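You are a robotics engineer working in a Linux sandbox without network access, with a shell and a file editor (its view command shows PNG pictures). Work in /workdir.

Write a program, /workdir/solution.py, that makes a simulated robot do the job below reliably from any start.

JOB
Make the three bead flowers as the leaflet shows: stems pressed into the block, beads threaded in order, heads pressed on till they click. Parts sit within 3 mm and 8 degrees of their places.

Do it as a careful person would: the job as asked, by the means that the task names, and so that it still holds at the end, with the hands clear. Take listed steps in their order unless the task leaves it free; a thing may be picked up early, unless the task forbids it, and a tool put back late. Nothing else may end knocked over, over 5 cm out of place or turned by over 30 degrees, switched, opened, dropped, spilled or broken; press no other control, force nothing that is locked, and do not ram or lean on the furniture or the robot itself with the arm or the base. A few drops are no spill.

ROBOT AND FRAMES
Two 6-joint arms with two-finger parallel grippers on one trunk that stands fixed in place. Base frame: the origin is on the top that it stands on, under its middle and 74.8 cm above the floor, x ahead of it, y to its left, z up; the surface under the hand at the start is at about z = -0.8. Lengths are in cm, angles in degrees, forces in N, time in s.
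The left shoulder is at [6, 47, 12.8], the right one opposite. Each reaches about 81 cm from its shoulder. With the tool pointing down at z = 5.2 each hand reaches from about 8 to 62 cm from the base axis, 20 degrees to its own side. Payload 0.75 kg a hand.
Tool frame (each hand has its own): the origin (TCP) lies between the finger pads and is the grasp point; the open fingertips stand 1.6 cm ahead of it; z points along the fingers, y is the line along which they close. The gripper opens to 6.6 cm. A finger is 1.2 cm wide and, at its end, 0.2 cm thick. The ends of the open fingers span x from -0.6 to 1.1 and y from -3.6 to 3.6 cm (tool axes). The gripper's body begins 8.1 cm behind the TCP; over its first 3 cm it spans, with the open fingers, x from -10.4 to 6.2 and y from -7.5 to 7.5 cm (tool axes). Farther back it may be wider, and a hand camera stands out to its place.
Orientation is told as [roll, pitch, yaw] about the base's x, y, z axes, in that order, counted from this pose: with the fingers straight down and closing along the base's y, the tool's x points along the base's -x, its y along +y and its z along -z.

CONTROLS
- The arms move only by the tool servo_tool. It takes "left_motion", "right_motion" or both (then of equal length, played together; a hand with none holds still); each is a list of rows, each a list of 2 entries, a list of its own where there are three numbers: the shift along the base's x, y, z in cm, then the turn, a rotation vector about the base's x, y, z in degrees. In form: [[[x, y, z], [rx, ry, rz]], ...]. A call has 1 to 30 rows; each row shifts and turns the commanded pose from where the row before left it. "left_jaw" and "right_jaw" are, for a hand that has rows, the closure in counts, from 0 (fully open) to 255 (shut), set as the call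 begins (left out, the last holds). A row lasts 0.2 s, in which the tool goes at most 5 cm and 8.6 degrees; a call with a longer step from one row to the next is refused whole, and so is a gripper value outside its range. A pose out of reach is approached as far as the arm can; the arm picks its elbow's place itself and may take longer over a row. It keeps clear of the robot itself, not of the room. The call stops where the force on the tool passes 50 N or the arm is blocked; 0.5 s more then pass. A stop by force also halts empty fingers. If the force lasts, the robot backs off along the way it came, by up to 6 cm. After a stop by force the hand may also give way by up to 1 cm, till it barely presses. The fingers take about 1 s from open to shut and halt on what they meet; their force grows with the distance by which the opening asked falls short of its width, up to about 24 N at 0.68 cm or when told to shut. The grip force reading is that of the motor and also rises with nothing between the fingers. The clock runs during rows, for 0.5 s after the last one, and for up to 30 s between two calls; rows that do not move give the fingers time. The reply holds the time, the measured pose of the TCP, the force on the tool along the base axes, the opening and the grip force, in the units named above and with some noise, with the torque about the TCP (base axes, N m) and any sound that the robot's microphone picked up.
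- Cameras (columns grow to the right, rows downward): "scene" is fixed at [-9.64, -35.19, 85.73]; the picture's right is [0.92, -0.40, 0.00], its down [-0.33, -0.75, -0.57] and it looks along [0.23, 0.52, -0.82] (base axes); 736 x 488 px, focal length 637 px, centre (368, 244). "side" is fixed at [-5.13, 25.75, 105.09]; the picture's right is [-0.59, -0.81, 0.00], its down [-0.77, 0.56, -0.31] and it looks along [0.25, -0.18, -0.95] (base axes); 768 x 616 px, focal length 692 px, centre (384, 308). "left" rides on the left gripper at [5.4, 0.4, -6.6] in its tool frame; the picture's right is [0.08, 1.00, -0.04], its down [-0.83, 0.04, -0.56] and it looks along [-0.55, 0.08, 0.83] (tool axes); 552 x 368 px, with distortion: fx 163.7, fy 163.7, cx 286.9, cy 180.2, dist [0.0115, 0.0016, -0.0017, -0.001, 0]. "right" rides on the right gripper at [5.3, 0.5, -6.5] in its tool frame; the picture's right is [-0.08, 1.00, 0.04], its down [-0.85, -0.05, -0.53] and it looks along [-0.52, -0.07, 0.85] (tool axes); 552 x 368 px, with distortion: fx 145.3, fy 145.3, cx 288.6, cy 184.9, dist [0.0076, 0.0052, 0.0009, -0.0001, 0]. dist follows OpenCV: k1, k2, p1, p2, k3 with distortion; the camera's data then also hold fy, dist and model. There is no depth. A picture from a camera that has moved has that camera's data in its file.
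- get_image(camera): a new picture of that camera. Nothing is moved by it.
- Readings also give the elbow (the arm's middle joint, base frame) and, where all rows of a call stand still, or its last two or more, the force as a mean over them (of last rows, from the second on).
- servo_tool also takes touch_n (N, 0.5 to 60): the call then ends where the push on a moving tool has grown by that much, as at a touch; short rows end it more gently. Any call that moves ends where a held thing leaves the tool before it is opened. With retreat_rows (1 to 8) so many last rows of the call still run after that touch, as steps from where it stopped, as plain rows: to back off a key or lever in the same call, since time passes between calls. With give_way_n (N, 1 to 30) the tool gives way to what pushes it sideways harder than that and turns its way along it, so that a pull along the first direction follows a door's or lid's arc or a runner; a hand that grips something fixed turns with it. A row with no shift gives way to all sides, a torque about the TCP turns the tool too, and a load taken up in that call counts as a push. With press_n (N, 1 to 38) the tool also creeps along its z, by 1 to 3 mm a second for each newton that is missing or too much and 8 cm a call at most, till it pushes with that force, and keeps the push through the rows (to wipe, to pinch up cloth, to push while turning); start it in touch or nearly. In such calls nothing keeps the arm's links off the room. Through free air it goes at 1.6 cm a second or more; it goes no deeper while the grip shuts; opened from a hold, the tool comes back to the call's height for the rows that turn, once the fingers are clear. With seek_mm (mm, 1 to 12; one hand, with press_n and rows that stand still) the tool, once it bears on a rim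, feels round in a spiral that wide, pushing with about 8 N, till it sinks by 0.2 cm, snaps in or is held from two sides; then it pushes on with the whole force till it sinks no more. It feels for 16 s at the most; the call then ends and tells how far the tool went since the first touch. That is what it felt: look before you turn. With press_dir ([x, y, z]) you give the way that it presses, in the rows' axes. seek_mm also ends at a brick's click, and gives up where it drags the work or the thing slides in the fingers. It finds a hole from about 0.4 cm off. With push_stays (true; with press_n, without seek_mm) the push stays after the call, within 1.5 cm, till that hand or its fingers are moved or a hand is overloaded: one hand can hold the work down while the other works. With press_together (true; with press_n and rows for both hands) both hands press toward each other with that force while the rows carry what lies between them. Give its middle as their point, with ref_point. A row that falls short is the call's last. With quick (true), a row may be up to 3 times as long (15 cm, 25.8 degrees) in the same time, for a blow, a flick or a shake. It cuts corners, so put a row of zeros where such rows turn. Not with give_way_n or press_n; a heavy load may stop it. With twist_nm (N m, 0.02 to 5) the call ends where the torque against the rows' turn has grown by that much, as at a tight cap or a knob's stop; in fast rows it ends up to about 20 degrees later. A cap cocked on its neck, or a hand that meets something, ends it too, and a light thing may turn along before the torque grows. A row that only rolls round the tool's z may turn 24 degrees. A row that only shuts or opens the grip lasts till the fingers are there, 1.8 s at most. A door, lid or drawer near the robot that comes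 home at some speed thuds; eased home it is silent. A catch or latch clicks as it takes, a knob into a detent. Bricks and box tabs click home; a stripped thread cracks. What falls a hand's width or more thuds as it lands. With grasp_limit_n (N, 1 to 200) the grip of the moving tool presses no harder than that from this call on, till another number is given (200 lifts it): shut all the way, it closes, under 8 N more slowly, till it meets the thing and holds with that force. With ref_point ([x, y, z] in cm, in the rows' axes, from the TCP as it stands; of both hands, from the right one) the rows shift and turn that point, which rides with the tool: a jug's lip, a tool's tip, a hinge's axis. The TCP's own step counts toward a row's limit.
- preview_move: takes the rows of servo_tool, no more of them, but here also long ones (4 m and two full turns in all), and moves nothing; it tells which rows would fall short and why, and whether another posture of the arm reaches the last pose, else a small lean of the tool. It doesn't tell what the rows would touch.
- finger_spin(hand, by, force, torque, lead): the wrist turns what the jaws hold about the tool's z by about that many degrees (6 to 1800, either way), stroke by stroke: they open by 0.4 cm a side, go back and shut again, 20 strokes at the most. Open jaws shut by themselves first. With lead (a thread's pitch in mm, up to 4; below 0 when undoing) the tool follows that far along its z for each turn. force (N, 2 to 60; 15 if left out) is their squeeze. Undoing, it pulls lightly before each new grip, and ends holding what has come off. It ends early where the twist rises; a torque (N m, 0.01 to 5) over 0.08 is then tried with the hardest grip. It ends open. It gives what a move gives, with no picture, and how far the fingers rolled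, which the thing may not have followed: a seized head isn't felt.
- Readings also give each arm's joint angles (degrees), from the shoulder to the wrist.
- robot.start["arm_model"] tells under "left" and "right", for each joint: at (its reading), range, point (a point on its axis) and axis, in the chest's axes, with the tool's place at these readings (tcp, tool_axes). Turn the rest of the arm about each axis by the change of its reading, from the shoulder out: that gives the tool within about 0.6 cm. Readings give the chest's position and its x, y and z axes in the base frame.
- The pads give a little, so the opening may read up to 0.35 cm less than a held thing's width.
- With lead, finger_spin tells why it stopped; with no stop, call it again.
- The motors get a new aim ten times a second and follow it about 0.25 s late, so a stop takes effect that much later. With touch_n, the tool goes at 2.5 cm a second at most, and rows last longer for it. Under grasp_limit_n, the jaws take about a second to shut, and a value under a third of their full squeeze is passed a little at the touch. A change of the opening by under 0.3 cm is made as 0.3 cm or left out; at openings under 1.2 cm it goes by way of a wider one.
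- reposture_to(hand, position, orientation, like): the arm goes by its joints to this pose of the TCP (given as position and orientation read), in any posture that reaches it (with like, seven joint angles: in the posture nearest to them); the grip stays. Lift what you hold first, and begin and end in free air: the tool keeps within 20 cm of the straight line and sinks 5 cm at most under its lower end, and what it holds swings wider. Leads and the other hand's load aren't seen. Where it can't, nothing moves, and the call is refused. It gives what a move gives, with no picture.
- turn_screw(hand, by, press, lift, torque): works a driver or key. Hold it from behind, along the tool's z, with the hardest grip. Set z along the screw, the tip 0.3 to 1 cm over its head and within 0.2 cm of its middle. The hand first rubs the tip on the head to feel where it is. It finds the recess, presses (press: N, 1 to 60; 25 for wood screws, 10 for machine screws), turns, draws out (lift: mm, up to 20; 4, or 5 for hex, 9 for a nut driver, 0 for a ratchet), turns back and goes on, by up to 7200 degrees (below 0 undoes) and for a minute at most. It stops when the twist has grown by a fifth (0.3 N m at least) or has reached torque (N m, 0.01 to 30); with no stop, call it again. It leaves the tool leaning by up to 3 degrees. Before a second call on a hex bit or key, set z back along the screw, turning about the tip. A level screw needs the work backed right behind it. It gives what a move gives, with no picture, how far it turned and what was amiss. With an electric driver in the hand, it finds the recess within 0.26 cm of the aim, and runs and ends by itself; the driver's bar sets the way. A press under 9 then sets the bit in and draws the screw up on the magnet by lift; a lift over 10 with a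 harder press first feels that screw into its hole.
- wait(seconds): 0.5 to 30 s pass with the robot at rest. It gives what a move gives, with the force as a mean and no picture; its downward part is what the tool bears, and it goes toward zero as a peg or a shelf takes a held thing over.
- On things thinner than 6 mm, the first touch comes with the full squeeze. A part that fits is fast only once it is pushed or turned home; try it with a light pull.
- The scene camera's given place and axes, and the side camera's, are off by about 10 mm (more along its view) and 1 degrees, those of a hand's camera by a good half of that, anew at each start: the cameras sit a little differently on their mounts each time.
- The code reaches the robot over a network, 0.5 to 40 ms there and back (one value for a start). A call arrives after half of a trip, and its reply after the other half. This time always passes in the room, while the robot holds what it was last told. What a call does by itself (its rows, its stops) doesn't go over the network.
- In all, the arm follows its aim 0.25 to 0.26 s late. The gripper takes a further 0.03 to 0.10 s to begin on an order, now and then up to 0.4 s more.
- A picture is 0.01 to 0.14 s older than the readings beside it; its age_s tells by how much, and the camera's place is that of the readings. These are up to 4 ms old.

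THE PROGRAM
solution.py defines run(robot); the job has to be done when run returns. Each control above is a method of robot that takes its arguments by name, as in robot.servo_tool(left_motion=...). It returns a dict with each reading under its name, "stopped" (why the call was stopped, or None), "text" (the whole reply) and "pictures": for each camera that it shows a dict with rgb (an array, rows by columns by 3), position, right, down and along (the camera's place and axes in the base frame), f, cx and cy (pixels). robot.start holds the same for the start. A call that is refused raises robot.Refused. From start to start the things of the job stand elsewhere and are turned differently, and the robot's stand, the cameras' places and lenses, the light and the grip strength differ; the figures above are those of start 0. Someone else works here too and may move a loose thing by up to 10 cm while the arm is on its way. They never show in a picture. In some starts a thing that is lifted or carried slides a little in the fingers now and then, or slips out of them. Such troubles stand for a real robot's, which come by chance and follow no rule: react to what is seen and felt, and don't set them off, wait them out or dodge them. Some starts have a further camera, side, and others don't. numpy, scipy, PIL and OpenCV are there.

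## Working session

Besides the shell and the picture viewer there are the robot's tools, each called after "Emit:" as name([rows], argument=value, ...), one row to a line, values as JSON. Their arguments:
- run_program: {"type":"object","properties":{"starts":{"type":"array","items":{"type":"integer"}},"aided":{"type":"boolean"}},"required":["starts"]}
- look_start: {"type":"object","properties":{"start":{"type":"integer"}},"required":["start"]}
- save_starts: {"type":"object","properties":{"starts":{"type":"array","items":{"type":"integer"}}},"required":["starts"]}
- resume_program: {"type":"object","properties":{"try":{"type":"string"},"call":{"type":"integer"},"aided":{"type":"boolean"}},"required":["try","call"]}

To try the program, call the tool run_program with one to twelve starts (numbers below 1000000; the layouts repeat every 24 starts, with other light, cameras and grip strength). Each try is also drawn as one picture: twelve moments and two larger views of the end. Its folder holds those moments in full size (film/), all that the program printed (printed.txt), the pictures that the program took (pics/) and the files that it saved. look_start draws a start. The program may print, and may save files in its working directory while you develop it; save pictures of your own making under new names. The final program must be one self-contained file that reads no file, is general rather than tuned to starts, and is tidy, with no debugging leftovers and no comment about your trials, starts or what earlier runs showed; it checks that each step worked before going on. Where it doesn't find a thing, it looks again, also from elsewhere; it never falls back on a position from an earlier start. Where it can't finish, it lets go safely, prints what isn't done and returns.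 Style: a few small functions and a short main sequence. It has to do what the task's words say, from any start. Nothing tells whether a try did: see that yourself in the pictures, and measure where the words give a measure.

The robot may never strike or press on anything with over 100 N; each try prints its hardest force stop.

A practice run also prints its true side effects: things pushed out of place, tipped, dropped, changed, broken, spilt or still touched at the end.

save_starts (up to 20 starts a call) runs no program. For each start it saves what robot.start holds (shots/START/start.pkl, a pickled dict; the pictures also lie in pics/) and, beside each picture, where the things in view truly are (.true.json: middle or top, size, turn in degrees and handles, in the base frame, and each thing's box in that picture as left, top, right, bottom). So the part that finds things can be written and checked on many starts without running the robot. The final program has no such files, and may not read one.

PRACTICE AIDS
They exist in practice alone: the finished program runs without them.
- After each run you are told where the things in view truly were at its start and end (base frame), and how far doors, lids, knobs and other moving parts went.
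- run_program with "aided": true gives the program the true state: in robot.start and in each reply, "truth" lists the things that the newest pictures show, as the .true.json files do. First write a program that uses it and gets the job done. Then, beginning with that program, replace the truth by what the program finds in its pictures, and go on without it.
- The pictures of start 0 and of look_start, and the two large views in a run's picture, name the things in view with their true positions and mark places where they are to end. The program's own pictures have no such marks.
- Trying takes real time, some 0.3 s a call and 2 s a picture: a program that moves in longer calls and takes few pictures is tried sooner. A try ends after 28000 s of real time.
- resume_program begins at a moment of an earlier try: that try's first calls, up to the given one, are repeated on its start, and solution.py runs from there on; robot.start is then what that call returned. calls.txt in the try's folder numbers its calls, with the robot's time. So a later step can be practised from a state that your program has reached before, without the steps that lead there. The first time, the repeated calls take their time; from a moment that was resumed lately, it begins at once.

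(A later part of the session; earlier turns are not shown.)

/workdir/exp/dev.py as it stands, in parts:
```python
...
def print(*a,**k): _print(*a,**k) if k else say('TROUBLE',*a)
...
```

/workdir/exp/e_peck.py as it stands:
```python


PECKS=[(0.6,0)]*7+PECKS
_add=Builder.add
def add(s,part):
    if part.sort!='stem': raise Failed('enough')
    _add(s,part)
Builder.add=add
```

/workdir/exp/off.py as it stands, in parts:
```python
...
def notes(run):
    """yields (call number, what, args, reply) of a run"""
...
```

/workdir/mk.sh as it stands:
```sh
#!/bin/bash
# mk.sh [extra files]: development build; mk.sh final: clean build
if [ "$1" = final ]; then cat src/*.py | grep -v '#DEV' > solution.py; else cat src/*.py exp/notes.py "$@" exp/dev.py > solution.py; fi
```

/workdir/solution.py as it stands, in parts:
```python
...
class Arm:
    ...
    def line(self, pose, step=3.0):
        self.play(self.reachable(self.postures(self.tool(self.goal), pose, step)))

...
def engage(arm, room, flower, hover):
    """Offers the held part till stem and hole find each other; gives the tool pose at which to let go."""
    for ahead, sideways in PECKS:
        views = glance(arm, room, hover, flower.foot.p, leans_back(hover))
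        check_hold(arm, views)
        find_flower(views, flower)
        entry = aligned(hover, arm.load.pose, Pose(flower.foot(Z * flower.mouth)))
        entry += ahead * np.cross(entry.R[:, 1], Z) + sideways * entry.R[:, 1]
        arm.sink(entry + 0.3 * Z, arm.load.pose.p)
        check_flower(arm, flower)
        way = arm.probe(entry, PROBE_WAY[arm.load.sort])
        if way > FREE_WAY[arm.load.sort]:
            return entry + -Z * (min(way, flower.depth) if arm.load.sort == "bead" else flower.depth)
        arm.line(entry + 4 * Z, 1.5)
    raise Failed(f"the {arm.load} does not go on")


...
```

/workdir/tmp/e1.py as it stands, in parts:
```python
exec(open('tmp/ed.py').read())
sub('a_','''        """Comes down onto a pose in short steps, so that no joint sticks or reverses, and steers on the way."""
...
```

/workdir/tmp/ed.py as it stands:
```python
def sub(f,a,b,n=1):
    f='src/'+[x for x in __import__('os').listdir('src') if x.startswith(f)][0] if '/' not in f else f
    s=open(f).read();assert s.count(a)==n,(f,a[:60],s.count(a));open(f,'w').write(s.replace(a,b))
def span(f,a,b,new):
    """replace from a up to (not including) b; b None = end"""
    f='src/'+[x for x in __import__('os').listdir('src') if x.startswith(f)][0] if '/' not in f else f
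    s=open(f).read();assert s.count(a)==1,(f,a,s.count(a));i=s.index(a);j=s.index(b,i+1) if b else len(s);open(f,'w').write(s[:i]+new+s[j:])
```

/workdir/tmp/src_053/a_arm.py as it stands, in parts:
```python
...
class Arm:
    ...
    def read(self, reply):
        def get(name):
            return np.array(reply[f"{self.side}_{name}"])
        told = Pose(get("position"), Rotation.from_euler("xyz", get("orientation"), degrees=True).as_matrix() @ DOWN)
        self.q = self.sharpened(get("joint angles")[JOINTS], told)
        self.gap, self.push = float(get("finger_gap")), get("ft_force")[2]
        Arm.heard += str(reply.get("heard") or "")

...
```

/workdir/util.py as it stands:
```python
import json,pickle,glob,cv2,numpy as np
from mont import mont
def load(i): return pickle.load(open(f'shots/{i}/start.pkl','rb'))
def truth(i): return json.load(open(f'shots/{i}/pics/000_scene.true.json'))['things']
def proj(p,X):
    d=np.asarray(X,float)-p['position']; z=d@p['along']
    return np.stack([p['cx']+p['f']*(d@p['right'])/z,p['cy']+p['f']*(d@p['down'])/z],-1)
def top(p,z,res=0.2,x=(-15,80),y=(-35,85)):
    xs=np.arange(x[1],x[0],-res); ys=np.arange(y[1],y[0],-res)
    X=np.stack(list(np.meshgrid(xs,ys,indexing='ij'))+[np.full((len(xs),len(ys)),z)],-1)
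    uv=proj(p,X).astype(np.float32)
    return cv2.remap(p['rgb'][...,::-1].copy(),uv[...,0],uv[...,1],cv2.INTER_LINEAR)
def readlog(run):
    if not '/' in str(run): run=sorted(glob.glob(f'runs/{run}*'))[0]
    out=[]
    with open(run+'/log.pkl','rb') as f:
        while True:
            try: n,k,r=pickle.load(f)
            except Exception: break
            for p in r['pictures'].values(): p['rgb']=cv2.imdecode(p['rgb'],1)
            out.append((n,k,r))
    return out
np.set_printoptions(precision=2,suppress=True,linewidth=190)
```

```bash
cd /workdir; grep "OVER" runs/062_start314/out.txt | sed 's/  */ /g; s/ true.*//' | cut -c1-100; python - <<'E'
exec(open('exp/off.py').read())
for n,w,get,L in notes('062_start314'):
    if w=='over':
        f,a,e,off,V=get();print(n,a.lead,a.way,(a.joints-a.goal))
        if n>240: break
E
```

```text
[80 114s] OVER (0.6, 0) col [ 0.02 -0.01] miss [ 0.16 -0.06 0.45]
[97 128s] OVER (0.6, 0) col [0.01 0. ] miss [ 0.02 -0.06 0.2 ]
[114 141s] OVER (0.6, 0) col [-0.01 -0.01] miss [-0.09 0.05 0.26]
[131 154s] OVER (0.6, 0) col [-0.03 0.01] miss [-0.04 0.04 0.17]
[148 167s] OVER (0.6, 0) col [-0. -0.01] miss [0.04 0.01 0.41]
[166 181s] OVER (0.6, 0) col [-0.01 0.01] miss [0.01 0.04 0.61]
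[184 195s] OVER (0.6, 0) col [ 0. -0.01] miss [ 0.14 -0.02 0.7 ]
[203 210s] OVER (0, 0) col [-0. -0.] miss [0.05 0.04 0.46]
[220 224s] OVER (-0.1, 0) col [-0.01 0. ] miss [ 0.14 -0.04 0.66]
[276 276s] OVER (0.6, 0) col [-0.01 -0.01] miss [ 0.05 -0.02 0.49]
[293 289s] OVER (0.6, 0) col [-0.03 0. ] miss [-0.02 -0.01 0.37]
[310 302s] OVER (0.6, 0) col [-0.01 0. ] miss [-0. -0.13 0.37]
[327 315s] OVER (0.6, 0) col [-0.02 -0.02] miss [0.04 0.02 0.28]
[343 327s] OVER (0.6, 0) col [-0.03 -0.02] miss [-0.02 0.07 0.33]
[359 339s] OVER (0.6, 0) col [-0.01 0. ] miss [ 0.03 -0.05 0.43]
[375 351s] OVER (0.6, 0) col [ 0. -0.01] miss [-0.02 -0.02 0.36]
[391 363s] OVER (0, 0) col [-0.01 -0.01] miss [-0.07 -0.05 0.32]
[446 414s] OVER (0.6, 0) col [-0. -0.01] miss [-0.07 0.07 0.2 ]
[462 426s] OVER (0.6, 0) col [-0.02 -0. ] miss [-0.08 0.1 0.3 ]
[478 438s] OVER (0.6, 0) col [-0.01 -0.03] miss [-0.02 -0.18 0.38]
[494 450s] OVER (0.6, 0) col [0.01 0.01] miss [0.04 0.06 0.47]
[511 463s] OVER (0.6, 0) col [-0.04 -0.02] miss [-0.07 0.11 0.48]
[528 476s] OVER (0.6, 0) col [ 0.01 -0. ] miss [ 0.01 -0.16 0.37]
[544 488s] OVER (0.6, 0) col [-0.02 -0.01] miss [0.08 0.03 0.59]
[560 500s] OVER (0, 0) col [ 0.01 -0.03] miss [-0.02 -0.03 0.32]
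80 [-0.    0.01  0.07  0.07 -0.56  0.  ] [-1.    1.    1.    0.75 -1.   -0.21] [-0.15 -0.39  0.42  0.39 -0.7   0.16]
97 [-0.    0.09  0.36  0.18 -0.53  0.01] [-1.    1.    1.    0.81 -1.   -0.39] [-0.02 -0.4   0.93  0.14 -1.02  0.24]
114 [-0.    0.03  0.16  0.41 -0.31  0.  ] [-1.    1.    1.    0.83 -1.   -0.46] [-0.16 -0.21  0.42  0.19 -0.24  0.18]
131 [-0.    0.05  0.23 -0.23 -0.53  0.01] [-1.    1.    1.    0.76 -1.   -0.34] [ 0.03 -0.41  0.99 -0.17 -0.96  0.12]
148 [ 0.   -0.2  -0.48  0.13  0.03 -0.01] [-1.    1.    1.    0.59 -1.    0.01] [-0.02 -0.37  0.46 -0.02 -0.52  0.16]
166 [ 0.   -0.13 -0.29 -0.45 -0.21 -0.01] [-1.    1.    1.    0.53 -1.    0.58] [ 0.09 -0.71  0.68 -0.31 -0.6   0.16]
184 [ 0.   -0.15 -0.37  0.32 -0.   -0.01] [-1.    1.    1.    0.51 -1.    0.44] [-0.01 -0.27 -0.26  0.04  0.13 -0.08]
203 [ 0.    0.   -0.02  0.52 -0.33 -0.01] [-1.  1.  1. -1. -1.  1.] [-0.22 -0.41  0.44  0.38 -0.52 -0.14]
220 [ 0.   -0.17 -0.41 -0.31  0.25 -0.02] [ 0.97  1.    1.   -1.   -1.    1.  ] [ 0.03 -0.12 -0.47  0.    0.34 -0.16]
276 [ 0.   -0.02 -0.1   0.08 -0.11 -0.  ] [ 0.02  1.    1.    1.   -1.   -0.42] [-0.04 -0.61  0.5   0.09 -0.5   0.27]
```

```bash
cd /workdir && python - <<'E'
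exec(open('tmp/ed.py').read())
sub('h_','''        arm.line(entry + 4 * Z, 1.5)
''','''        hover = entry + 4 * Z
        arm.line(hover, 1.5)
''')
E
./mk.sh exp/e_peck.py
```

```text
(no output)
```

Emit:
run_program(starts=[314,304], aided=true)

```text
start 314: the program ran to its end; ended at 532 s after 592 calls; force stops 0; side effects: none; picture: runs/063_start314/film.png
truly, at the start (base frame, cm): flower block middle [29.8, 7.4, 1.2], turned 86.0 degrees; round bead middle [48.0, 35.5, 0.7], turned 52.0 degrees; disc bead middle [28.9, 23.5, 0.2], turned -7.0 degrees; round bead middle [30.6, -21.9, 0.7], turned 121.0 degrees; cube bead middle [38.8, 23.1, 0.6], turned 108.0 degrees; round bead middle [30.4, -11.5, 0.7], turned -14.0 degrees; barrel bead middle [16.7, 21.7, 0.9], turned -62.0 degrees; disc bead middle [21.3, 26.8, 0.2], turned 8.0 degrees; round bead middle [12.1, 11.6, 0.7], turned -12.0 degrees; barrel bead middle [8.4, 0.5, 0.9], turned -136.0 degrees; round bead middle [21.7, 13.3, 0.7], turned 90.0 degrees; cube bead middle [37.9, 13.2, 0.6], turned -154.0 degrees; round bead middle [12.8, -14.5, 0.7], turned 177.0 degrees; short stem middle [28.1, 45.8, 4.9], turned 124.0 degrees; forget-me-not head middle [40.0, 3.2, 1.1], turned 86.0 degrees; long stem middle [40.5, 42.9, 7.3], turned -103.0 degrees
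truly, at the end (base frame, cm): flower block middle [29.7, 7.5, 1.2], turned 85.0 degrees; round bead middle [48.0, 35.5, 0.7], turned 52.0 degrees; disc bead middle [28.9, 23.5, 0.2], turned -7.0 degrees; round bead middle [30.6, -21.9, 0.7], turned 121.0 degrees; cube bead middle [38.8, 23.1, 0.6], turned 108.0 degrees; round bead middle [30.4, -11.5, 0.7], turned -14.0 degrees; barrel bead middle [16.7, 21.7, 0.9], turned -62.0 degrees; disc bead middle [21.3, 26.8, 0.2], turned 8.0 degrees; round bead middle [12.1, 11.6, 0.7], turned -12.0 degrees; barrel bead middle [8.4, 0.5, 0.9], turned -136.0 degrees; round bead middle [21.7, 13.3, 0.7], turned 90.0 degrees; cube bead middle [37.9, 13.2, 0.6], turned -154.0 degrees; round bead middle [12.8, -14.5, 0.7], turned 177.0 degrees; short stem middle [29.2, 0.2, 5.3], turned 72.0 degrees; forget-me-not head middle [40.0, 3.2, 1.1], turned 86.0 degrees; long stem middle [29.7, 7.5, 7.7], turned -164.0 degrees

start 304: the program ran to its end; ended at 516 s after 583 calls; force stops 0; side effects: none; picture: runs/063_start304/film.png
truly, at the start (base frame, cm): flower block middle [32.7, 27.2, 0.8], turned -93.0 degrees; round bead middle [29.2, 4.9, 0.2], turned 74.0 degrees; disc bead middle [41.8, 23.1, -0.2], turned -103.0 degrees; round bead middle [12.4, 23.9, 0.2], turned 12.0 degrees; cube bead middle [20.2, -0.1, 0.2], turned 63.0 degrees; round bead middle [39.7, 8.8, 0.2], turned -139.0 degrees; barrel bead middle [23.3, 11.5, 0.5], turned 86.0 degrees; disc bead middle [36.9, 47.2, -0.2], turned 46.0 degrees; round bead middle [44.4, 18.7, 0.2], turned 71.0 degrees; barrel bead middle [23.9, 17.6, 0.5], turned 109.0 degrees; round bead middle [42.2, 37.1, 0.2], turned -90.0 degrees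; cube bead middle [30.6, -3.6, 0.2], turned 99.0 degrees; round bead middle [22.3, 22.3, 0.2], turned 151.0 degrees; short stem middle [22.1, 59.8, 4.6], turned 115.0 degrees; forget-me-not head middle [24.2, 51.1, 0.7], turned 11.0 degrees; long stem middle [34.4, 56.8, 7.1], turned -103.0 degrees
truly, at the end (base frame, cm): flower block middle [32.8, 27.2, 0.8], turned -93.0 degrees; round bead middle [29.2, 4.9, 0.2], turned 74.0 degrees; disc bead middle [41.8, 23.1, -0.2], turned -103.0 degrees; round bead middle [12.4, 23.9, 0.2], turned 12.0 degrees; cube bead middle [20.2, -0.1, 0.2], turned 63.0 degrees; round bead middle [39.7, 8.8, 0.2], turned -139.0 degrees; barrel bead middle [23.3, 11.5, 0.5], turned 86.0 degrees; disc bead middle [36.9, 47.2, -0.2], turned 46.0 degrees; round bead middle [44.4, 18.7, 0.2], turned 71.0 degrees; barrel bead middle [23.9, 17.6, 0.5], turned 109.0 degrees; round bead middle [42.2, 37.1, 0.2], turned -90.0 degrees; cube bead middle [30.6, -3.6, 0.2], turned 99.0 degrees; round bead middle [22.3, 22.3, 0.2], turned 151.0 degrees; short stem middle [33.2, 34.7, 5.1], turned 89.0 degrees; forget-me-not head middle [24.2, 51.1, 0.7], turned 11.0 degrees; long stem middle [32.8, 27.2, 7.6], turned -150.0 degrees
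```

```bash
cd /workdir && cp tmp/final_053.py solution.py; for s in 314 304; do grep -h "probe\|MOVE\|TROUBLE\| hold \|OVER" runs/063_start$s/out.txt | sed 's/  */ /g; s/.*hold 3 mid .*\] \([0-9]*\|None\)\( ALT.*\)\?$/tilt \1/; s/.*probe/probe/; s/.*OVER \((.*)\) col.*miss/OVER \1/; s/ true.*//' | awk '/^tilt|^OVER/{printf "%s ",$0;next}{print}' | cut -c1-100 | grep -v PRESS; done
```

```text
[52 62s] MOVE yellow stem left mount 1.97 [28.62 45.65 8.23] 10 -> [29.16 -0.11 8.67] 10
tilt 0 OVER (0.6, 0) [0.11 0.05 0.35] probe 0.00/2 -0.10/7
tilt 1 OVER (0.6, 0) [ 0.08 -0.02 0.25] probe -0.18/2 -0.18/8
tilt 3 OVER (0.6, 0) [ 0.17 -0.04 0.72] probe 0.36/-1 0.00/-1 -0.21/1 -0.20/3 -0.21/7
tilt 4 OVER (0.6, 0) [-0.05 0.03 0.35] probe 0.12/-0 -0.19/4 -0.17/5
tilt 4 OVER (0.6, 0) [-0.06 -0.15 0.47] probe 0.24/0 -0.04/0 -0.13/3 -0.10/7
tilt 3 OVER (0.6, 0) [-0.02 0.16 0.51] probe 0.27/-1 -0.03/0 -0.10/3 -0.10/8
tilt 3 OVER (0.6, 0) [0.12 0.01 0.68] probe 0.45/1 0.10/2 -0.20/3 -0.21/4 -0.22/6
tilt 5 OVER (0, 0) [-0.02 -0.08 0.48] probe 0.01/2 -0.10/6
tilt 2 OVER (-0.1, 0) [ 0.03 -0.03 0.35] probe -0.09/-2 -0.39/0 -0.59/-2 -0.83/-1 -1.16/-1 -1.54/-0 
[248 249s] MOVE orange stem left mount 1.50 [34.82 44.2 11.72] 0 -> [30.43 14.29 12.26] 0
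tilt None OVER (0.6, 0) [ 0.04 -0.11 0.48] probe 0.16/-1 -0.17/2 -0.17/6
tilt None OVER (0.6, 0) [ 0.09 -0.04 0.34] probe -0.09/-0 -0.14/3 -0.16/5
tilt None OVER (0.6, 0) [-0.01 -0.02 0.22] probe -0.12/1 -0.15/9
tilt None OVER (0.6, 0) [0.03 0.01 0.37] probe -0.06/-1 -0.16/4 -0.16/7
tilt None OVER (0.6, 0) [-0.03 0.01 0.41] probe 0.05/0 -0.07/7
tilt None OVER (0.6, 0) [-0.06 -0.07 0.33] probe 0.00/1 -0.21/4 -0.21/11
tilt None OVER (0.6, 0) [0.08 0.03 0.42] probe 0.01/-0 -0.11/4 -0.12/9
tilt None OVER (0, 0) [0.01 0.06 0.43] probe 0.05/-1 -0.14/3 -0.58/-1 -0.95/-0 -1.22/-1 -1.51/-1 -1.
[420 389s] MOVE green stem left mount 1.51 [41.14 42.53 12.91] 0 -> [29.83 7.05 13.46] 2
tilt 0 OVER (0.6, 0) [0.09 0.09 0.33] probe -0.09/2 -0.11/8
tilt 0 OVER (0.6, 0) [ 0.03 -0.13 0.57] probe 0.09/-0 -0.06/4 -0.08/7
tilt 0 OVER (0.6, 0) [-0.04 -0.07 0.34] probe 0.23/0 -0.01/3 -0.02/9
tilt 0 OVER (0.6, 0) [0. 0.05 0.37] probe 0.06/1 -0.06/7
tilt 0 OVER (0.6, 0) [0.01 0.13 0.4 ] probe 0.00/1 0.00/5
tilt 0 OVER (0.6, 0) [-0.02 0.07 0.46] probe 0.06/1 0.01/8
tilt 1 OVER (0.6, 0) [0.1 0.04 0.51] probe 0.08/-0 -0.04/3 -0.06/6
tilt 1 OVER (0, 0) [-0.13 0.07 0.3 ] probe 0.01/-0 -0.14/1 -0.46/-0 -0.72/0 -1.01/0 -1.30/-0 -1.57/0
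[590 528s] TROUBLE Stopped: enough. Not mounted: green bead, orange bead, pink bead, teal bead, pink
[52 58s] MOVE yellow stem left mount 1.53 [22.36 60.03 7.82] 0 -> [33.48 34.82 8.38] 0
tilt 2 OVER (0.6, 0) [ 0.04 -0.05 0.27] probe -0.11/0 -0.18/5
tilt 0 OVER (0.6, 0) [-0.18 -0.11 0.26] probe -0.15/1 -0.20/6
tilt 0 OVER (0.6, 0) [ 0.03 -0.09 0.41] probe 0.01/-0 -0.15/5
tilt 0 OVER (0.6, 0) [-0.06 0.06 0.34] probe -0.08/-1 -0.16/4 -0.17/9
tilt 2 OVER (0.6, 0) [-0.03 -0.1 0.31] probe -0.07/0 -0.28/5
tilt 1 OVER (0.6, 0) [ 0.04 -0.02 0.25] probe -0.08/-1 -0.24/5
tilt 1 OVER (0.6, 0) [-0.01 0.03 0.25] probe -0.10/0 -0.30/3 -0.33/10
tilt 2 OVER (0, 0) [0.05 0.04 0.37] probe -0.05/-2 -0.30/-2 -0.64/-1 -0.96/-1 -1.21/-2 -1.58/-3 -1.8
[227 226s] MOVE orange stem left mount 1.50 [28.46 58.64 11.47] 0 -> [32.74 19.62 12.13] -1
tilt None OVER (0.6, 0) [0.08 0.04 0.27] probe -0.08/-1 -0.21/4 -0.23/9
tilt None OVER (0.6, 0) [-0.05 0.02 0.33] probe -0.07/1 -0.27/3 -0.27/10
tilt None OVER (0.6, 0) [ 0.04 -0.06 0.32] probe -0.06/-0 -0.29/3 -0.32/9
tilt None OVER (0.6, 0) [ 0.03 -0. 0.45] probe 0.01/-1 -0.27/-0 -0.33/3 -0.35/9
tilt None OVER (0.6, 0) [-0.07 -0.12 0.31] probe -0.02/0 -0.32/0 -0.37/7
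tilt None OVER (0.6, 0) [-0.1 -0.05 0.29] probe -0.19/0 -0.39/3 -0.38/7
tilt None OVER (0.6, 0) [0.02 0.03 0.3 ] probe -0.20/-0 -0.38/0 -0.41/7
tilt None OVER (0, 0) [0. 0.05 0.35] probe 0.06/-1 -0.33/-1 -0.71/-0 -0.97/-1 -1.23/-1 -1.65/-2 -1.9
[406 371s] MOVE green stem left mount 1.51 [34.65 57.09 12.74] 0 -> [33.1 27.19 13.37] -1
tilt 1 OVER (0.6, 0) [0.08 0.03 0.41] probe -0.03/-1 -0.16/5
tilt 0 OVER (0.6, 0) [-0.01 0.01 0.42] probe -0.02/1 -0.14/3 -0.17/12
tilt 2 OVER (0.6, 0) [ 0.05 -0.08 0.33] probe -0.18/1 -0.23/4 -0.24/11
tilt 1 OVER (0.6, 0) [-0.1 -0.02 0.24] probe -0.12/-0 -0.16/4 -0.17/9
tilt 1 OVER (0.6, 0) [0.04 0.03 0.34] probe -0.07/0 -0.19/5
tilt 0 OVER (0.6, 0) [ 0.03 -0.05 0.39] probe -0.03/-0 -0.27/3 -0.30/9
tilt 1 OVER (0.6, 0) [0.09 0.01 0.26] probe -0.20/-0 -0.28/3 -0.29/8
tilt 0 OVER (0, 0) [-0.04 0.02 0.33] probe 0.01/-0 -0.29/-0 -0.58/-1 -0.88/-1 -1.15/0 -1.51/0 -1.67/
[581 513s] TROUBLE Stopped: enough. Not mounted: green bead, orange bead, pink bead, teal bead, pink
```

```bash
cd /workdir && cp tmp/src_053/h_act.py src/h_act.py && ./mk.sh final && cmp solution.py tmp/final_053.py && echo same
```

```text
same
```

Emit:
run_program(starts=[326,327,328,329,330,331,332,333,334,335,336,337])

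```text
start 326: the program ran to its end; ended at 1081 s after 1030 calls; force stops 0; side effects: none; picture: runs/064_start326/film.png
truly, at the start (base frame, cm): flower block middle [32.9, 12.5, 1.1], turned -93.0 degrees; round bead middle [53.3, 56.2, 0.6], turned 54.0 degrees; disc bead middle [21.2, 13.5, 0.1], turned -142.0 degrees; round bead middle [9.9, -7.2, 0.6], turned -121.0 degrees; cube bead middle [42.3, 4.3, 0.5], turned 42.0 degrees; round bead middle [18.6, 50.2, 0.6], turned 73.0 degrees; barrel bead middle [21.1, 25.3, 0.8], turned 53.0 degrees; disc bead middle [40.3, 16.8, 0.1], turned 24.0 degrees; round bead middle [13.1, -13.0, 0.6], turned 66.0 degrees; barrel bead middle [52.6, -17.4, 0.8], turned 37.0 degrees; round bead middle [50.4, 40.8, 0.6], turned -47.0 degrees; cube bead middle [23.2, 1.5, 0.5], turned -28.0 degrees; round bead middle [43.1, -13.9, 0.6], turned -140.0 degrees; short stem middle [29.4, 40.8, 4.6], turned -111.0 degrees; forget-me-not head middle [41.5, 9.8, 1.0], turned 7.0 degrees; long stem middle [40.9, 40.3, 6.8], turned -92.0 degrees
truly, at the end (base frame, cm): flower block middle [33.0, 12.4, 1.1], turned -92.0 degrees; round bead middle [32.6, 5.5, 10.3], turned -51.0 degrees; disc bead middle [33.0, 12.4, 9.8], turned -139.0 degrees; round bead middle [32.6, 5.5, 6.3], turned -102.0 degrees; cube bead middle [32.9, 12.4, 3.7], turned 37.0 degrees; round bead middle [33.0, 12.5, 5.7], turned 94.0 degrees; barrel bead middle [33.0, 12.4, 8.0], turned 50.0 degrees; disc bead middle [33.2, 19.3, 5.3], turned -51.0 degrees; round bead middle [32.9, 12.4, 11.4], turned 97.0 degrees; barrel bead middle [32.7, 5.5, 4.0], turned 111.0 degrees; round bead middle [33.2, 19.3, 6.9], turned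 -33.0 degrees; cube bead middle [32.6, 5.6, 8.3], turned -53.0 degrees; round bead middle [33.3, 19.3, 3.7], turned -128.0 degrees; short stem middle [33.3, 19.3, 5.0], turned -140.0 degrees; forget-me-not head middle [33.3, 19.3, 9.7], turned -76.0 degrees; long stem middle [33.0, 12.4, 7.2], turned -132.0 degrees
Trouble with the teal bead: the teal bead is no longer where it was
The three flowers are made.

start 327: the program ran to its end; ended at 1059 s after 1004 calls; force stops 0; side effects: none; picture: runs/064_start327/film.png
truly, at the start (base frame, cm): flower block middle [27.4, 7.5, 0.8], turned -114.0 degrees; round bead middle [34.6, -5.7, 0.3], turned -65.0 degrees; disc bead middle [25.2, 27.4, -0.2], turned -106.0 degrees; round bead middle [19.8, -14.2, 0.3], turned 25.0 degrees; cube bead middle [35.2, 23.9, 0.2], turned 4.0 degrees; round bead middle [41.6, -0.7, 0.3], turned 29.0 degrees; barrel bead middle [14.9, 29.0, 0.5], turned 90.0 degrees; disc bead middle [41.4, 13.3, -0.2], turned 76.0 degrees; round bead middle [43.8, 20.2, 0.3], turned -93.0 degrees; barrel bead middle [29.9, 40.9, 0.5], turned -24.0 degrees; round bead middle [17.2, 18.5, 0.3], turned -104.0 degrees; cube bead middle [36.0, 55.4, 0.2], turned 29.0 degrees; round bead middle [36.3, 4.3, 0.3], turned -37.0 degrees; short stem middle [44.4, 46.8, 4.4], turned 31.0 degrees; forget-me-not head middle [35.4, 31.5, 0.7], turned -50.0 degrees; long stem middle [55.1, 40.5, 6.8], turned -120.0 degrees
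truly, at the end (base frame, cm): flower block middle [27.4, 7.4, 0.8], turned -114.0 degrees; round bead middle [27.4, 7.4, 5.5], turned -58.0 degrees; disc bead middle [27.4, 7.4, 9.9], turned -135.0 degrees; round bead middle [24.6, 0.9, 6.2], turned -6.0 degrees; cube bead middle [24.5, 0.8, 8.2], turned 15.0 degrees; round bead middle [24.6, 0.8, 10.3], turned 91.0 degrees; barrel bead middle [27.5, 7.4, 7.9], turned 111.0 degrees; disc bead middle [30.2, 13.9, 5.2], turned 26.0 degrees; round bead middle [27.4, 7.4, 11.5], turned -107.0 degrees; barrel bead middle [24.6, 0.8, 3.8], turned -95.0 degrees; round bead middle [30.3, 13.9, 6.8], turned -91.0 degrees; cube bead middle [27.3, 7.4, 3.5], turned 62.0 degrees; round bead middle [30.2, 13.9, 3.5], turned -48.0 degrees; short stem middle [30.3, 13.9, 4.8], turned -9.0 degrees; forget-me-not head middle [30.3, 13.9, 9.7], turned -107.0 degrees; long stem middle [27.4, 7.4, 7.2], turned -163.0 degrees
Trouble with the green bead: the block is no longer where it was
The three flowers are made.

start 328: the program ran to its end; ended at 983 s after 947 calls; force stops 0; side effects: none; picture: runs/064_start328/film.png
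truly, at the start (base frame, cm): flower block middle [32.7, 27.2, 0.8], turned -93.0 degrees; round bead middle [29.2, 4.9, 0.2], turned 74.0 degrees; disc bead middle [41.8, 23.1, -0.2], turned -103.0 degrees; round bead middle [12.4, 23.9, 0.2], turned 12.0 degrees; cube bead middle [20.2, -0.1, 0.2], turned 63.0 degrees; round bead middle [39.7, 8.8, 0.2], turned -139.0 degrees; barrel bead middle [23.3, 11.5, 0.5], turned 86.0 degrees; disc bead middle [36.9, 47.2, -0.2], turned 46.0 degrees; round bead middle [44.4, 18.7, 0.2], turned 71.0 degrees; barrel bead middle [23.9, 17.6, 0.5], turned 109.0 degrees; round bead middle [42.2, 37.1, 0.2], turned -90.0 degrees; cube bead middle [30.6, -3.6, 0.2], turned 99.0 degrees; round bead middle [22.3, 22.3, 0.2], turned 151.0 degrees; short stem middle [22.1, 59.8, 4.6], turned 115.0 degrees; forget-me-not head middle [24.2, 51.1, 0.7], turned 11.0 degrees; long stem middle [34.4, 56.8, 7.1], turned -103.0 degrees
truly, at the end (base frame, cm): flower block middle [33.1, 26.9, 0.8], turned -92.0 degrees; round bead middle [32.9, 19.4, 10.9], turned 95.0 degrees; disc bead middle [33.4, 34.4, 5.5], turned -141.0 degrees; round bead middle [32.9, 19.3, 6.5], turned 36.0 degrees; cube bead middle [33.2, 26.9, 3.6], turned 129.0 degrees; round bead middle [33.4, 34.3, 3.7], turned -164.0 degrees; barrel bead middle [33.1, 26.9, 8.4], turned 133.0 degrees; disc bead middle [33.1, 26.9, 10.4], turned -65.0 degrees; round bead middle [33.1, 26.9, 12.2], turned 67.0 degrees; barrel bead middle [32.8, 19.3, 4.0], turned 101.0 degrees; round bead middle [33.4, 34.4, 7.2], turned -134.0 degrees; cube bead middle [32.9, 19.3, 8.7], turned 88.0 degrees; round bead middle [33.1, 26.9, 5.8], turned 153.0 degrees; short stem middle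 [33.4, 34.4, 5.1], turned 85.0 degrees; forget-me-not head middle [33.4, 34.4, 10.2], turned -116.0 degrees; long stem middle [33.1, 26.9, 7.6], turned -154.0 degrees
Trouble with the purple bead: the purple bead is no longer where it was
The three flowers are made.

start 329: the program ran to its end; ended at 953 s after 933 calls; force stops 0; side effects: none; picture: runs/064_start329/film.png
truly, at the start (base frame, cm): flower block middle [34.3, 22.7, 1.1], turned 89.0 degrees; round bead middle [23.6, 30.9, 0.6], turned 108.0 degrees; disc bead middle [31.3, -6.3, 0.1], turned 61.0 degrees; round bead middle [26.7, 20.7, 0.6], turned -96.0 degrees; cube bead middle [43.2, 2.3, 0.5], turned -94.0 degrees; round bead middle [38.9, 2.0, 0.6], turned 124.0 degrees; barrel bead middle [27.6, 3.7, 0.8], turned 132.0 degrees; disc bead middle [41.6, 45.7, 0.1], turned -83.0 degrees; round bead middle [15.2, -4.1, 0.6], turned 177.0 degrees; barrel bead middle [19.9, 33.2, 0.8], turned -157.0 degrees; round bead middle [26.0, 43.7, 0.6], turned 56.0 degrees; cube bead middle [19.5, 17.3, 0.5], turned 2.0 degrees; round bead middle [27.3, 49.4, 0.6], turned 138.0 degrees; short stem middle [38.5, 55.8, 4.8], turned -123.0 degrees; forget-me-not head middle [31.3, 64.4, 1.0], turned 85.0 degrees; long stem middle [44.9, 56.1, 7.2], turned -86.0 degrees
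truly, at the end (base frame, cm): flower block middle [34.2, 22.5, 1.1], turned 89.0 degrees; round bead middle [34.2, 22.6, 6.0], turned -157.0 degrees; disc bead middle [34.2, 22.5, 10.4], turned 79.0 degrees; round bead middle [34.4, 29.7, 6.6], turned -92.0 degrees; cube bead middle [34.2, 22.5, 3.8], turned -42.0 degrees; round bead middle [34.5, 29.8, 10.8], turned 106.0 degrees; barrel bead middle [34.2, 22.5, 8.4], turned 157.0 degrees; disc bead middle [34.1, 15.2, 5.6], turned -145.0 degrees; round bead middle [34.3, 22.5, 12.1], turned -143.0 degrees; barrel bead middle [34.4, 29.7, 4.2], turned -163.0 degrees; round bead middle [34.0, 15.2, 7.3], turned 25.0 degrees; cube bead middle [34.5, 29.8, 8.7], turned 73.0 degrees; round bead middle [34.1, 15.3, 3.9], turned 28.0 degrees; short stem middle [34.1, 15.3, 5.2], turned -163.0 degrees; forget-me-not head middle [34.1, 15.3, 10.2], turned 74.0 degrees; long stem middle [34.2, 22.5, 7.6], turned -149.0 degrees
The three flowers are made.

start 330: the program ran to its end; ended at 951 s after 965 calls; force stops 0; side effects: none; picture: runs/064_start330/film.png
truly, at the start (base frame, cm): flower block middle [27.7, 14.8, 1.2], turned -92.0 degrees; round bead middle [34.9, 9.4, 0.6], turned -101.0 degrees; disc bead middle [29.4, -5.7, 0.1], turned 49.0 degrees; round bead middle [27.4, 39.3, 0.6], turned -88.0 degrees; cube bead middle [24.7, 33.3, 0.6], turned 142.0 degrees; round bead middle [41.5, 9.5, 0.6], turned 42.0 degrees; barrel bead middle [37.9, 17.7, 0.9], turned 95.0 degrees; disc bead middle [11.9, -11.2, 0.1], turned 156.0 degrees; round bead middle [11.7, 21.3, 0.6], turned -98.0 degrees; barrel bead middle [35.4, -1.4, 0.9], turned -42.0 degrees; round bead middle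 [20.4, 29.4, 0.6], turned -62.0 degrees; cube bead middle [34.4, 34.5, 0.6], turned 120.0 degrees; round bead middle [40.2, 5.1, 0.6], turned 52.0 degrees; short stem middle [37.1, 49.4, 5.0], turned 4.0 degrees; forget-me-not head middle [12.6, 2.7, 1.1], turned 50.0 degrees; long stem middle [49.5, 45.1, 7.5], turned -109.0 degrees
truly, at the end (base frame, cm): flower block middle [27.8, 14.7, 1.2], turned -92.0 degrees; round bead middle [28.0, 22.2, 4.1], turned 155.0 degrees; disc bead middle [27.9, 22.2, 5.8], turned 74.0 degrees; round bead middle [28.0, 22.2, 7.6], turned -122.0 degrees; cube bead middle [27.5, 7.1, 9.1], turned 114.0 degrees; round bead middle [27.5, 7.1, 11.3], turned 43.0 degrees; barrel bead middle [27.7, 14.7, 8.7], turned 100.0 degrees; disc bead middle [27.7, 14.7, 10.8], turned -162.0 degrees; round bead middle [27.7, 14.7, 12.6], turned -82.0 degrees; barrel bead middle [27.5, 7.1, 4.3], turned -38.0 degrees; round bead middle [27.5, 7.1, 6.9], turned -105.0 degrees; cube bead middle [27.8, 14.7, 4.0], turned 124.0 degrees; round bead middle [27.7, 14.7, 6.2], turned 45.0 degrees; short stem middle [28.0, 22.2, 5.5], turned -9.0 degrees; forget-me-not head middle [28.0, 22.2, 10.6], turned 25.0 degrees; long stem middle [27.8, 14.7, 8.0], turned -167.0 degrees
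The three flowers are made.

start 331: the program ran to its end; ended at 947 s after 938 calls; force stops 0; side effects: none; picture: runs/064_start331/film.png
truly, at the start (base frame, cm): flower block middle [21.0, 21.1, 0.8], turned 177.0 degrees; round bead middle [23.3, -2.2, 0.2], turned 131.0 degrees; disc bead middle [46.1, 12.3, -0.3], turned 83.0 degrees; round bead middle [19.8, 4.3, 0.2], turned 152.0 degrees; cube bead middle [59.8, 31.8, 0.1], turned 81.0 degrees; round bead middle [42.6, 24.0, 0.2], turned -96.0 degrees; barrel bead middle [54.7, 44.8, 0.5], turned -117.0 degrees; disc bead middle [31.1, 43.3, -0.3], turned 61.0 degrees; round bead middle [36.0, -19.0, 0.2], turned 33.0 degrees; barrel bead middle [37.6, 11.4, 0.5], turned 79.0 degrees; round bead middle [67.3, 26.0, 0.2], turned 21.0 degrees; cube bead middle [30.6, -2.0, 0.1], turned 66.0 degrees; round bead middle [40.6, 0.6, 0.2], turned 97.0 degrees; short stem middle [39.7, 34.7, 4.6], turned -180.0 degrees; forget-me-not head middle [45.7, 3.6, 0.6], turned 144.0 degrees; long stem middle [52.4, 31.1, 7.1], turned -105.0 degrees
truly, at the end (base frame, cm): flower block middle [21.1, 20.9, 0.8], turned 177.0 degrees; round bead middle [21.1, 20.9, 5.8], turned -176.0 degrees; disc bead middle [28.6, 20.6, 5.4], turned 103.0 degrees; round bead middle [28.6, 20.6, 7.2], turned 132.0 degrees; cube bead middle [13.6, 21.3, 8.7], turned -84.0 degrees; round bead middle [28.6, 20.5, 3.6], turned -96.0 degrees; barrel bead middle [21.1, 20.9, 8.3], turned -122.0 degrees; disc bead middle [21.1, 20.9, 10.4], turned 10.0 degrees; round bead middle [21.0, 21.0, 12.2], turned 94.0 degrees; barrel bead middle [13.5, 21.4, 3.9], turned 4.0 degrees; round bead middle [13.6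, 21.3, 6.4], turned -163.0 degrees; cube bead middle [21.1, 20.9, 3.6], turned 25.0 degrees; round bead middle [13.6, 21.3, 10.9], turned -159.0 degrees; short stem middle [28.7, 20.5, 5.0], turned 140.0 degrees; forget-me-not head middle [28.7, 20.5, 10.2], turned 168.0 degrees; long stem middle [21.1, 20.9, 7.5], turned -146.0 degrees
The three flowers are made.

start 332: the program ran to its end; ended at 932 s after 951 calls; force stops 0; side effects: none; picture: runs/064_start332/film.png
truly, at the start (base frame, cm): flower block middle [37.1, 8.3, 1.1], turned -89.0 degrees; round bead middle [30.1, 48.0, 0.5], turned 63.0 degrees; disc bead middle [44.2, 26.4, 0.0], turned 15.0 degrees; round bead middle [10.3, 33.3, 0.5], turned -152.0 degrees; cube bead middle [15.9, 7.1, 0.4], turned -42.0 degrees; round bead middle [34.3, 25.0, 0.5], turned 177.0 degrees; barrel bead middle [8.5, -2.1, 0.8], turned 155.0 degrees; disc bead middle [31.9, 40.8, 0.0], turned -179.0 degrees; round bead middle [46.8, 8.3, 0.5], turned -66.0 degrees; barrel bead middle [38.7, 26.8, 0.8], turned -3.0 degrees; round bead middle [44.7, -12.0, 0.5], turned 59.0 degrees; cube bead middle [27.9, 11.4, 0.4], turned -150.0 degrees; round bead middle [21.0, 3.0, 0.5], turned -72.0 degrees; short stem middle [45.1, 34.8, 4.7], turned 42.0 degrees; forget-me-not head middle [50.9, 16.7, 0.9], turned 178.0 degrees; long stem middle [51.4, 34.3, 7.0], turned -94.0 degrees
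truly, at the end (base frame, cm): flower block middle [37.3, 7.8, 1.1], turned -90.0 degrees; round bead middle [37.3, 14.9, 3.8], turned 91.0 degrees; disc bead middle [37.4, 7.8, 10.2], turned 60.0 degrees; round bead middle [37.4, 0.6, 6.4], turned 14.0 degrees; cube bead middle [37.5, 0.6, 8.5], turned -54.0 degrees; round bead middle [37.4, 7.8, 5.8], turned 175.0 degrees; barrel bead middle [37.4, 7.8, 8.2], turned 54.0 degrees; disc bead middle [37.3, 15.0, 5.4], turned 147.0 degrees; round bead middle [37.4, 7.8, 11.8], turned -80.0 degrees; barrel bead middle [37.5, 0.7, 4.0], turned -84.0 degrees; round bead middle [37.3, 14.9, 7.1], turned 153.0 degrees; cube bead middle [37.4, 7.8, 3.7], turned -147.0 degrees; round bead middle [37.3, 0.6, 10.6], turned -53.0 degrees; forget-me-not head middle [37.3, 15.0, 10.0], turned 147.0 degrees; long stem middle [37.3, 7.8, 7.5], turned -114.0 degrees; tulip head middle [37.3, 7.8, 15.6], turned -82.0 degrees
The three flowers are made.

start 333: the program ran to its end; ended at 985 s after 993 calls; force stops 0; side effects: none; picture: runs/064_start333/film.png
truly, at the start (base frame, cm): flower block middle [37.5, 19.9, 1.0], turned -88.0 degrees; round bead middle [31.0, 33.3, 0.4], turned -102.0 degrees; disc bead middle [46.0, 5.1, 0.0], turned 102.0 degrees; round bead middle [15.8, 21.7, 0.4], turned 76.0 degrees; cube bead middle [15.5, 3.4, 0.4], turned 108.0 degrees; round bead middle [27.9, 10.7, 0.4], turned 115.0 degrees; barrel bead middle [28.2, 25.8, 0.7], turned -166.0 degrees; disc bead middle [17.3, 26.7, 0.0], turned 46.0 degrees; round bead middle [20.8, 38.7, 0.4], turned -118.0 degrees; barrel bead middle [25.2, 14.5, 0.7], turned -62.0 degrees; round bead middle [12.3,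 25.1, 0.4], turned -166.0 degrees; cube bead middle [37.9, -2.2, 0.4], turned -56.0 degrees; round bead middle [45.7, 28.1, 0.4], turned -112.0 degrees; short stem middle [43.9, 46.9, 4.6], turned 31.0 degrees; forget-me-not head middle [33.4, 46.6, 0.8], turned 67.0 degrees; long stem middle [55.9, 43.9, 6.9], turned -104.0 degrees
truly, at the end (base frame, cm): flower block middle [37.7, 20.1, 1.0], turned -89.0 degrees; round bead middle [37.7, 20.1, 5.7], turned -123.0 degrees; disc bead middle [37.5, 27.3, 5.4], turned 132.0 degrees; round bead middle [37.9, 12.9, 6.3], turned 114.0 degrees; cube bead middle [37.9, 13.0, 8.4], turned 133.0 degrees; round bead middle [37.9, 12.9, 10.5], turned -167.0 degrees; barrel bead middle [37.7, 20.0, 8.1], turned 125.0 degrees; disc bead middle [37.7, 20.1, 10.1], turned 75.0 degrees; round bead middle [37.7, 20.1, 11.7], turned -178.0 degrees; barrel bead middle [37.8, 12.9, 3.9], turned -53.0 degrees; round bead middle [37.5, 27.2, 7.0], turned 165.0 degrees; cube bead middle [37.7, 20.1, 3.6], turned -35.0 degrees; round bead middle [37.5, 27.3, 3.7], turned 161.0 degrees; short stem middle [37.5, 27.2, 5.0], turned -8.0 degrees; forget-me-not head middle [37.5, 27.2, 9.9], turned 35.0 degrees; long stem middle [37.7, 20.1, 7.4], turned -143.0 degrees
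Trouble with the blue head: the fingers have no good hold of the blue head
The three flowers are made.

start 334: the program ran to its end; ended at 917 s after 935 calls; force stops 0; side effects: none; picture: runs/064_start334/film.png
truly, at the start (base frame, cm): flower block middle [28.3, 26.2, 1.6], turned -85.0 degrees; round bead middle [10.7, 32.8, 1.0], turned -6.0 degrees; disc bead middle [6.7, 24.1, 0.6], turned -140.0 degrees; round bead middle [31.7, -0.1, 1.0], turned 7.0 degrees; cube bead middle [17.4, 1.0, 1.0], turned -65.0 degrees; round bead middle [12.3, 18.2, 1.0], turned 89.0 degrees; barrel bead middle [18.1, 8.2, 1.3], turned 154.0 degrees; disc bead middle [29.5, 42.9, 0.6], turned -101.0 degrees; round bead middle [29.2, 11.7, 1.0], turned -53.0 degrees; barrel bead middle [4.6, 30.8, 1.3], turned -178.0 degrees; round bead middle [37.0, 28.3, 1.0], turned -74.0 degrees; cube bead middle [15.7, 29.4, 1.0], turned -140.0 degrees; round bead middle [15.8, 37.3, 1.0], turned 30.0 degrees; short stem middle [22.7, 62.0, 5.0], turned 100.0 degrees; forget-me-not head middle [25.8, 49.0, 1.4], turned -114.0 degrees; long stem middle [34.3, 61.1, 7.3], turned -94.0 degrees
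truly, at the end (base frame, cm): flower block middle [28.4, 26.1, 1.6], turned -85.0 degrees; round bead middle [28.3, 26.0, 6.1], turned 16.0 degrees; disc bead middle [28.3, 26.1, 10.3], turned -100.0 degrees; round bead middle [29.1, 19.2, 6.7], turned 24.0 degrees; cube bead middle [29.1, 19.2, 8.7], turned -50.0 degrees; round bead middle [27.8, 33.0, 4.2], turned 116.0 degrees; barrel bead middle [28.3, 26.1, 8.4], turned -151.0 degrees; disc bead middle [27.7, 32.9, 5.8], turned -99.0 degrees; round bead middle [28.3, 26.1, 11.9], turned -30.0 degrees; barrel bead middle [29.0, 19.2, 4.4], turned -137.0 degrees; round bead middle [27.8, 32.9, 7.4], turned -65.0 degrees; cube bead middle [28.4, 26.0, 4.1], turned -118.0 degrees; round bead middle [29.1, 19.2, 10.7], turned 38.0 degrees; short stem middle [27.7, 32.9, 5.4], turned 117.0 degrees; forget-me-not head middle [27.7, 32.9, 10.2], turned -180.0 degrees; long stem middle [28.4, 26.1, 7.7], turned -179.0 degrees
The three flowers are made.

start 335: the program ran to its end; ended at 1130 s after 1105 calls; force stops 0; side effects: none; picture: runs/064_start335/film.png
truly, at the start (base frame, cm): flower block middle [38.4, 15.2, 1.4], turned -99.0 degrees; round bead middle [28.8, 13.5, 0.8], turned -58.0 degrees; disc bead middle [35.7, 31.7, 0.4], turned 141.0 degrees; round bead middle [19.0, 6.9, 0.8], turned -92.0 degrees; cube bead middle [14.9, 9.5, 0.8], turned -4.0 degrees; round bead middle [29.0, 7.8, 0.8], turned -141.0 degrees; barrel bead middle [56.6, 44.3, 1.1], turned -4.0 degrees; disc bead middle [59.6, 32.3, 0.4], turned 155.0 degrees; round bead middle [25.6, 45.4, 0.8], turned -11.0 degrees; barrel bead middle [30.4, 21.0, 1.1], turned -87.0 degrees; round bead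 middle [23.5, 36.2, 0.8], turned 114.0 degrees; cube bead middle [28.7, -7.1, 0.8], turned 146.0 degrees; round bead middle [46.6, -15.0, 0.8], turned -51.0 degrees; short stem middle [45.6, 49.6, 4.9], turned 153.0 degrees; forget-me-not head middle [42.5, -6.1, 1.2], turned 127.0 degrees; long stem middle [50.7, 46.9, 7.1], turned -117.0 degrees
truly, at the end (base frame, cm): flower block middle [37.6, 16.3, 1.4], turned -90.0 degrees; round bead middle [37.6, 16.3, 6.0], turned 46.0 degrees; disc bead middle [37.6, 23.2, 5.6], turned -159.0 degrees; round bead middle [37.5, 23.2, 7.2], turned -95.0 degrees; cube bead middle [37.6, 9.3, 8.6], turned 42.0 degrees; round bead middle [37.6, 9.3, 10.6], turned -62.0 degrees; barrel bead middle [37.6, 16.2, 8.3], turned -18.0 degrees; disc bead middle [37.7, 16.3, 10.2], turned -43.0 degrees; round bead middle [37.6, 16.3, 11.8], turned -90.0 degrees; barrel bead middle [37.7, 9.3, 4.2], turned -102.0 degrees; round bead middle [37.6, 9.3, 6.6], turned 109.0 degrees; cube bead middle [37.6, 16.3, 4.0], turned 125.0 degrees; round bead middle [37.6, 23.2, 4.0], turned -19.0 degrees; short stem middle [37.6, 23.2, 5.3], turned 130.0 degrees; forget-me-not head middle [37.6, 23.2, 10.0], turned 167.0 degrees; long stem middle [37.6, 16.3, 7.6], turned 172.0 degrees
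Trouble with the green stem: the block is no longer where it was
Trouble with the teal bead: the teal bead is no longer where it was
The three flowers are made.

start 336: the program ran to its end; ended at 1006 s after 988 calls; force stops 0; side effects: none; picture: runs/064_start336/film.png
truly, at the start (base frame, cm): flower block middle [32.2, 12.3, 0.8], turned -107.0 degrees; round bead middle [21.5, -0.4, 0.3], turned 167.0 degrees; disc bead middle [13.6, 24.7, -0.2], turned -56.0 degrees; round bead middle [44.3, 11.0, 0.3], turned 152.0 degrees; cube bead middle [0.7, -9.6, 0.2], turned -97.0 degrees; round bead middle [24.9, -5.9, 0.3], turned -177.0 degrees; barrel bead middle [13.4, 11.3, 0.5], turned -71.0 degrees; disc bead middle [12.1, 32.5, -0.2], turned -151.0 degrees; round bead middle [16.1, -12.4, 0.3], turned 88.0 degrees; barrel bead middle [47.4, 20.3, 0.5], turned -8.0 degrees; round bead middle [14.4, 15.7, 0.3], turned 86.0 degrees; cube bead middle [29.2, 36.4, 0.2], turned 78.0 degrees; round bead middle [34.4, -19.0, 0.3], turned -108.0 degrees; short stem middle [45.5, 41.3, 4.4], turned -24.0 degrees; forget-me-not head middle [31.0, -3.0, 0.7], turned -91.0 degrees; long stem middle [50.4, 37.6, 6.7], turned -126.0 degrees
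truly, at the end (base frame, cm): flower block middle [32.1, 12.4, 0.8], turned -108.0 degrees; round bead middle [34.2, 19.2, 3.5], turned -110.0 degrees; disc bead middle [32.1, 12.5, 9.8], turned -31.0 degrees; round bead middle [29.9, 5.7, 6.1], turned 159.0 degrees; cube bead middle [29.9, 5.8, 8.2], turned -145.0 degrees; round bead middle [29.9, 5.7, 10.2], turned 158.0 degrees; barrel bead middle [32.1, 12.4, 7.9], turned -49.0 degrees; disc bead middle [34.3, 19.2, 5.2], turned -91.0 degrees; round bead middle [32.1, 12.5, 11.4], turned 112.0 degrees; barrel bead middle [29.9, 5.7, 3.8], turned -29.0 degrees; round bead middle [34.2, 19.2, 6.8], turned 122.0 degrees; cube bead middle [32.1, 12.4, 3.5], turned 54.0 degrees; round bead middle [32.0, 12.4, 5.5], turned -76.0 degrees; short stem middle [34.3, 19.1, 4.8], turned 5.0 degrees; forget-me-not head middle [34.3, 19.1, 9.6], turned -42.0 degrees; long stem middle [32.1, 12.4, 7.1], turned -164.0 degrees
The three flowers are made.

start 337: the program ran to its end; ended at 1044 s after 1011 calls; force stops 0; side effects: none; picture: runs/064_start337/film.png
truly, at the start (base frame, cm): flower block middle [35.5, 9.1, 1.1], turned -101.0 degrees; round bead middle [27.0, -9.6, 0.5], turned -15.0 degrees; disc bead middle [25.7, 0.0, 0.1], turned -36.0 degrees; round bead middle [48.6, 23.0, 0.5], turned 5.0 degrees; cube bead middle [33.5, -16.0, 0.5], turned -13.0 degrees; round bead middle [13.3, 17.9, 0.5], turned -160.0 degrees; barrel bead middle [27.9, -15.9, 0.8], turned -102.0 degrees; disc bead middle [51.6, 55.2, 0.1], turned -91.0 degrees; round bead middle [45.6, 12.5, 0.5], turned 154.0 degrees; barrel bead middle [26.7, 25.2, 0.8], turned 25.0 degrees; round bead middle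 [31.1, 53.1, 0.5], turned -109.0 degrees; cube bead middle [41.9, -2.2, 0.5], turned -154.0 degrees; round bead middle [22.5, 17.9, 0.5], turned -20.0 degrees; short stem middle [42.4, 44.0, 4.5], turned 129.0 degrees; forget-me-not head middle [21.2, 36.1, 0.9], turned -173.0 degrees; long stem middle [47.4, 41.1, 6.8], turned -119.0 degrees
truly, at the end (base frame, cm): flower block middle [35.5, 9.0, 1.1], turned -101.0 degrees; round bead middle [34.2, 2.2, 10.3], turned 0.0 degrees; disc bead middle [35.5, 9.0, 9.9], turned -64.0 degrees; round bead middle [36.9, 15.9, 6.9], turned -12.0 degrees; cube bead middle [34.1, 2.2, 8.3], turned -109.0 degrees; round bead middle [35.5, 9.0, 5.6], turned -105.0 degrees; barrel bead middle [35.5, 9.1, 8.0], turned 34.0 degrees; disc bead middle [36.8, 15.8, 5.3], turned 12.0 degrees; round bead middle [35.5, 9.1, 11.5], turned 167.0 degrees; barrel bead middle [34.1, 2.3, 3.9], turned 2.0 degrees; round bead middle [34.1, 2.2, 6.2], turned 81.0 degrees; cube bead middle [35.6, 9.1, 3.6], turned -146.0 degrees; round bead middle [36.9, 15.8, 3.7], turned -24.0 degrees; short stem middle [36.9, 15.8, 5.0], turned 128.0 degrees; forget-me-not head middle [36.9, 15.8, 9.7], turned 148.0 degrees; long stem middle [35.5, 9.0, 7.2], turned -160.0 degrees
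Trouble with the green bead: the green bead is no longer where it was
The three flowers are made.
```

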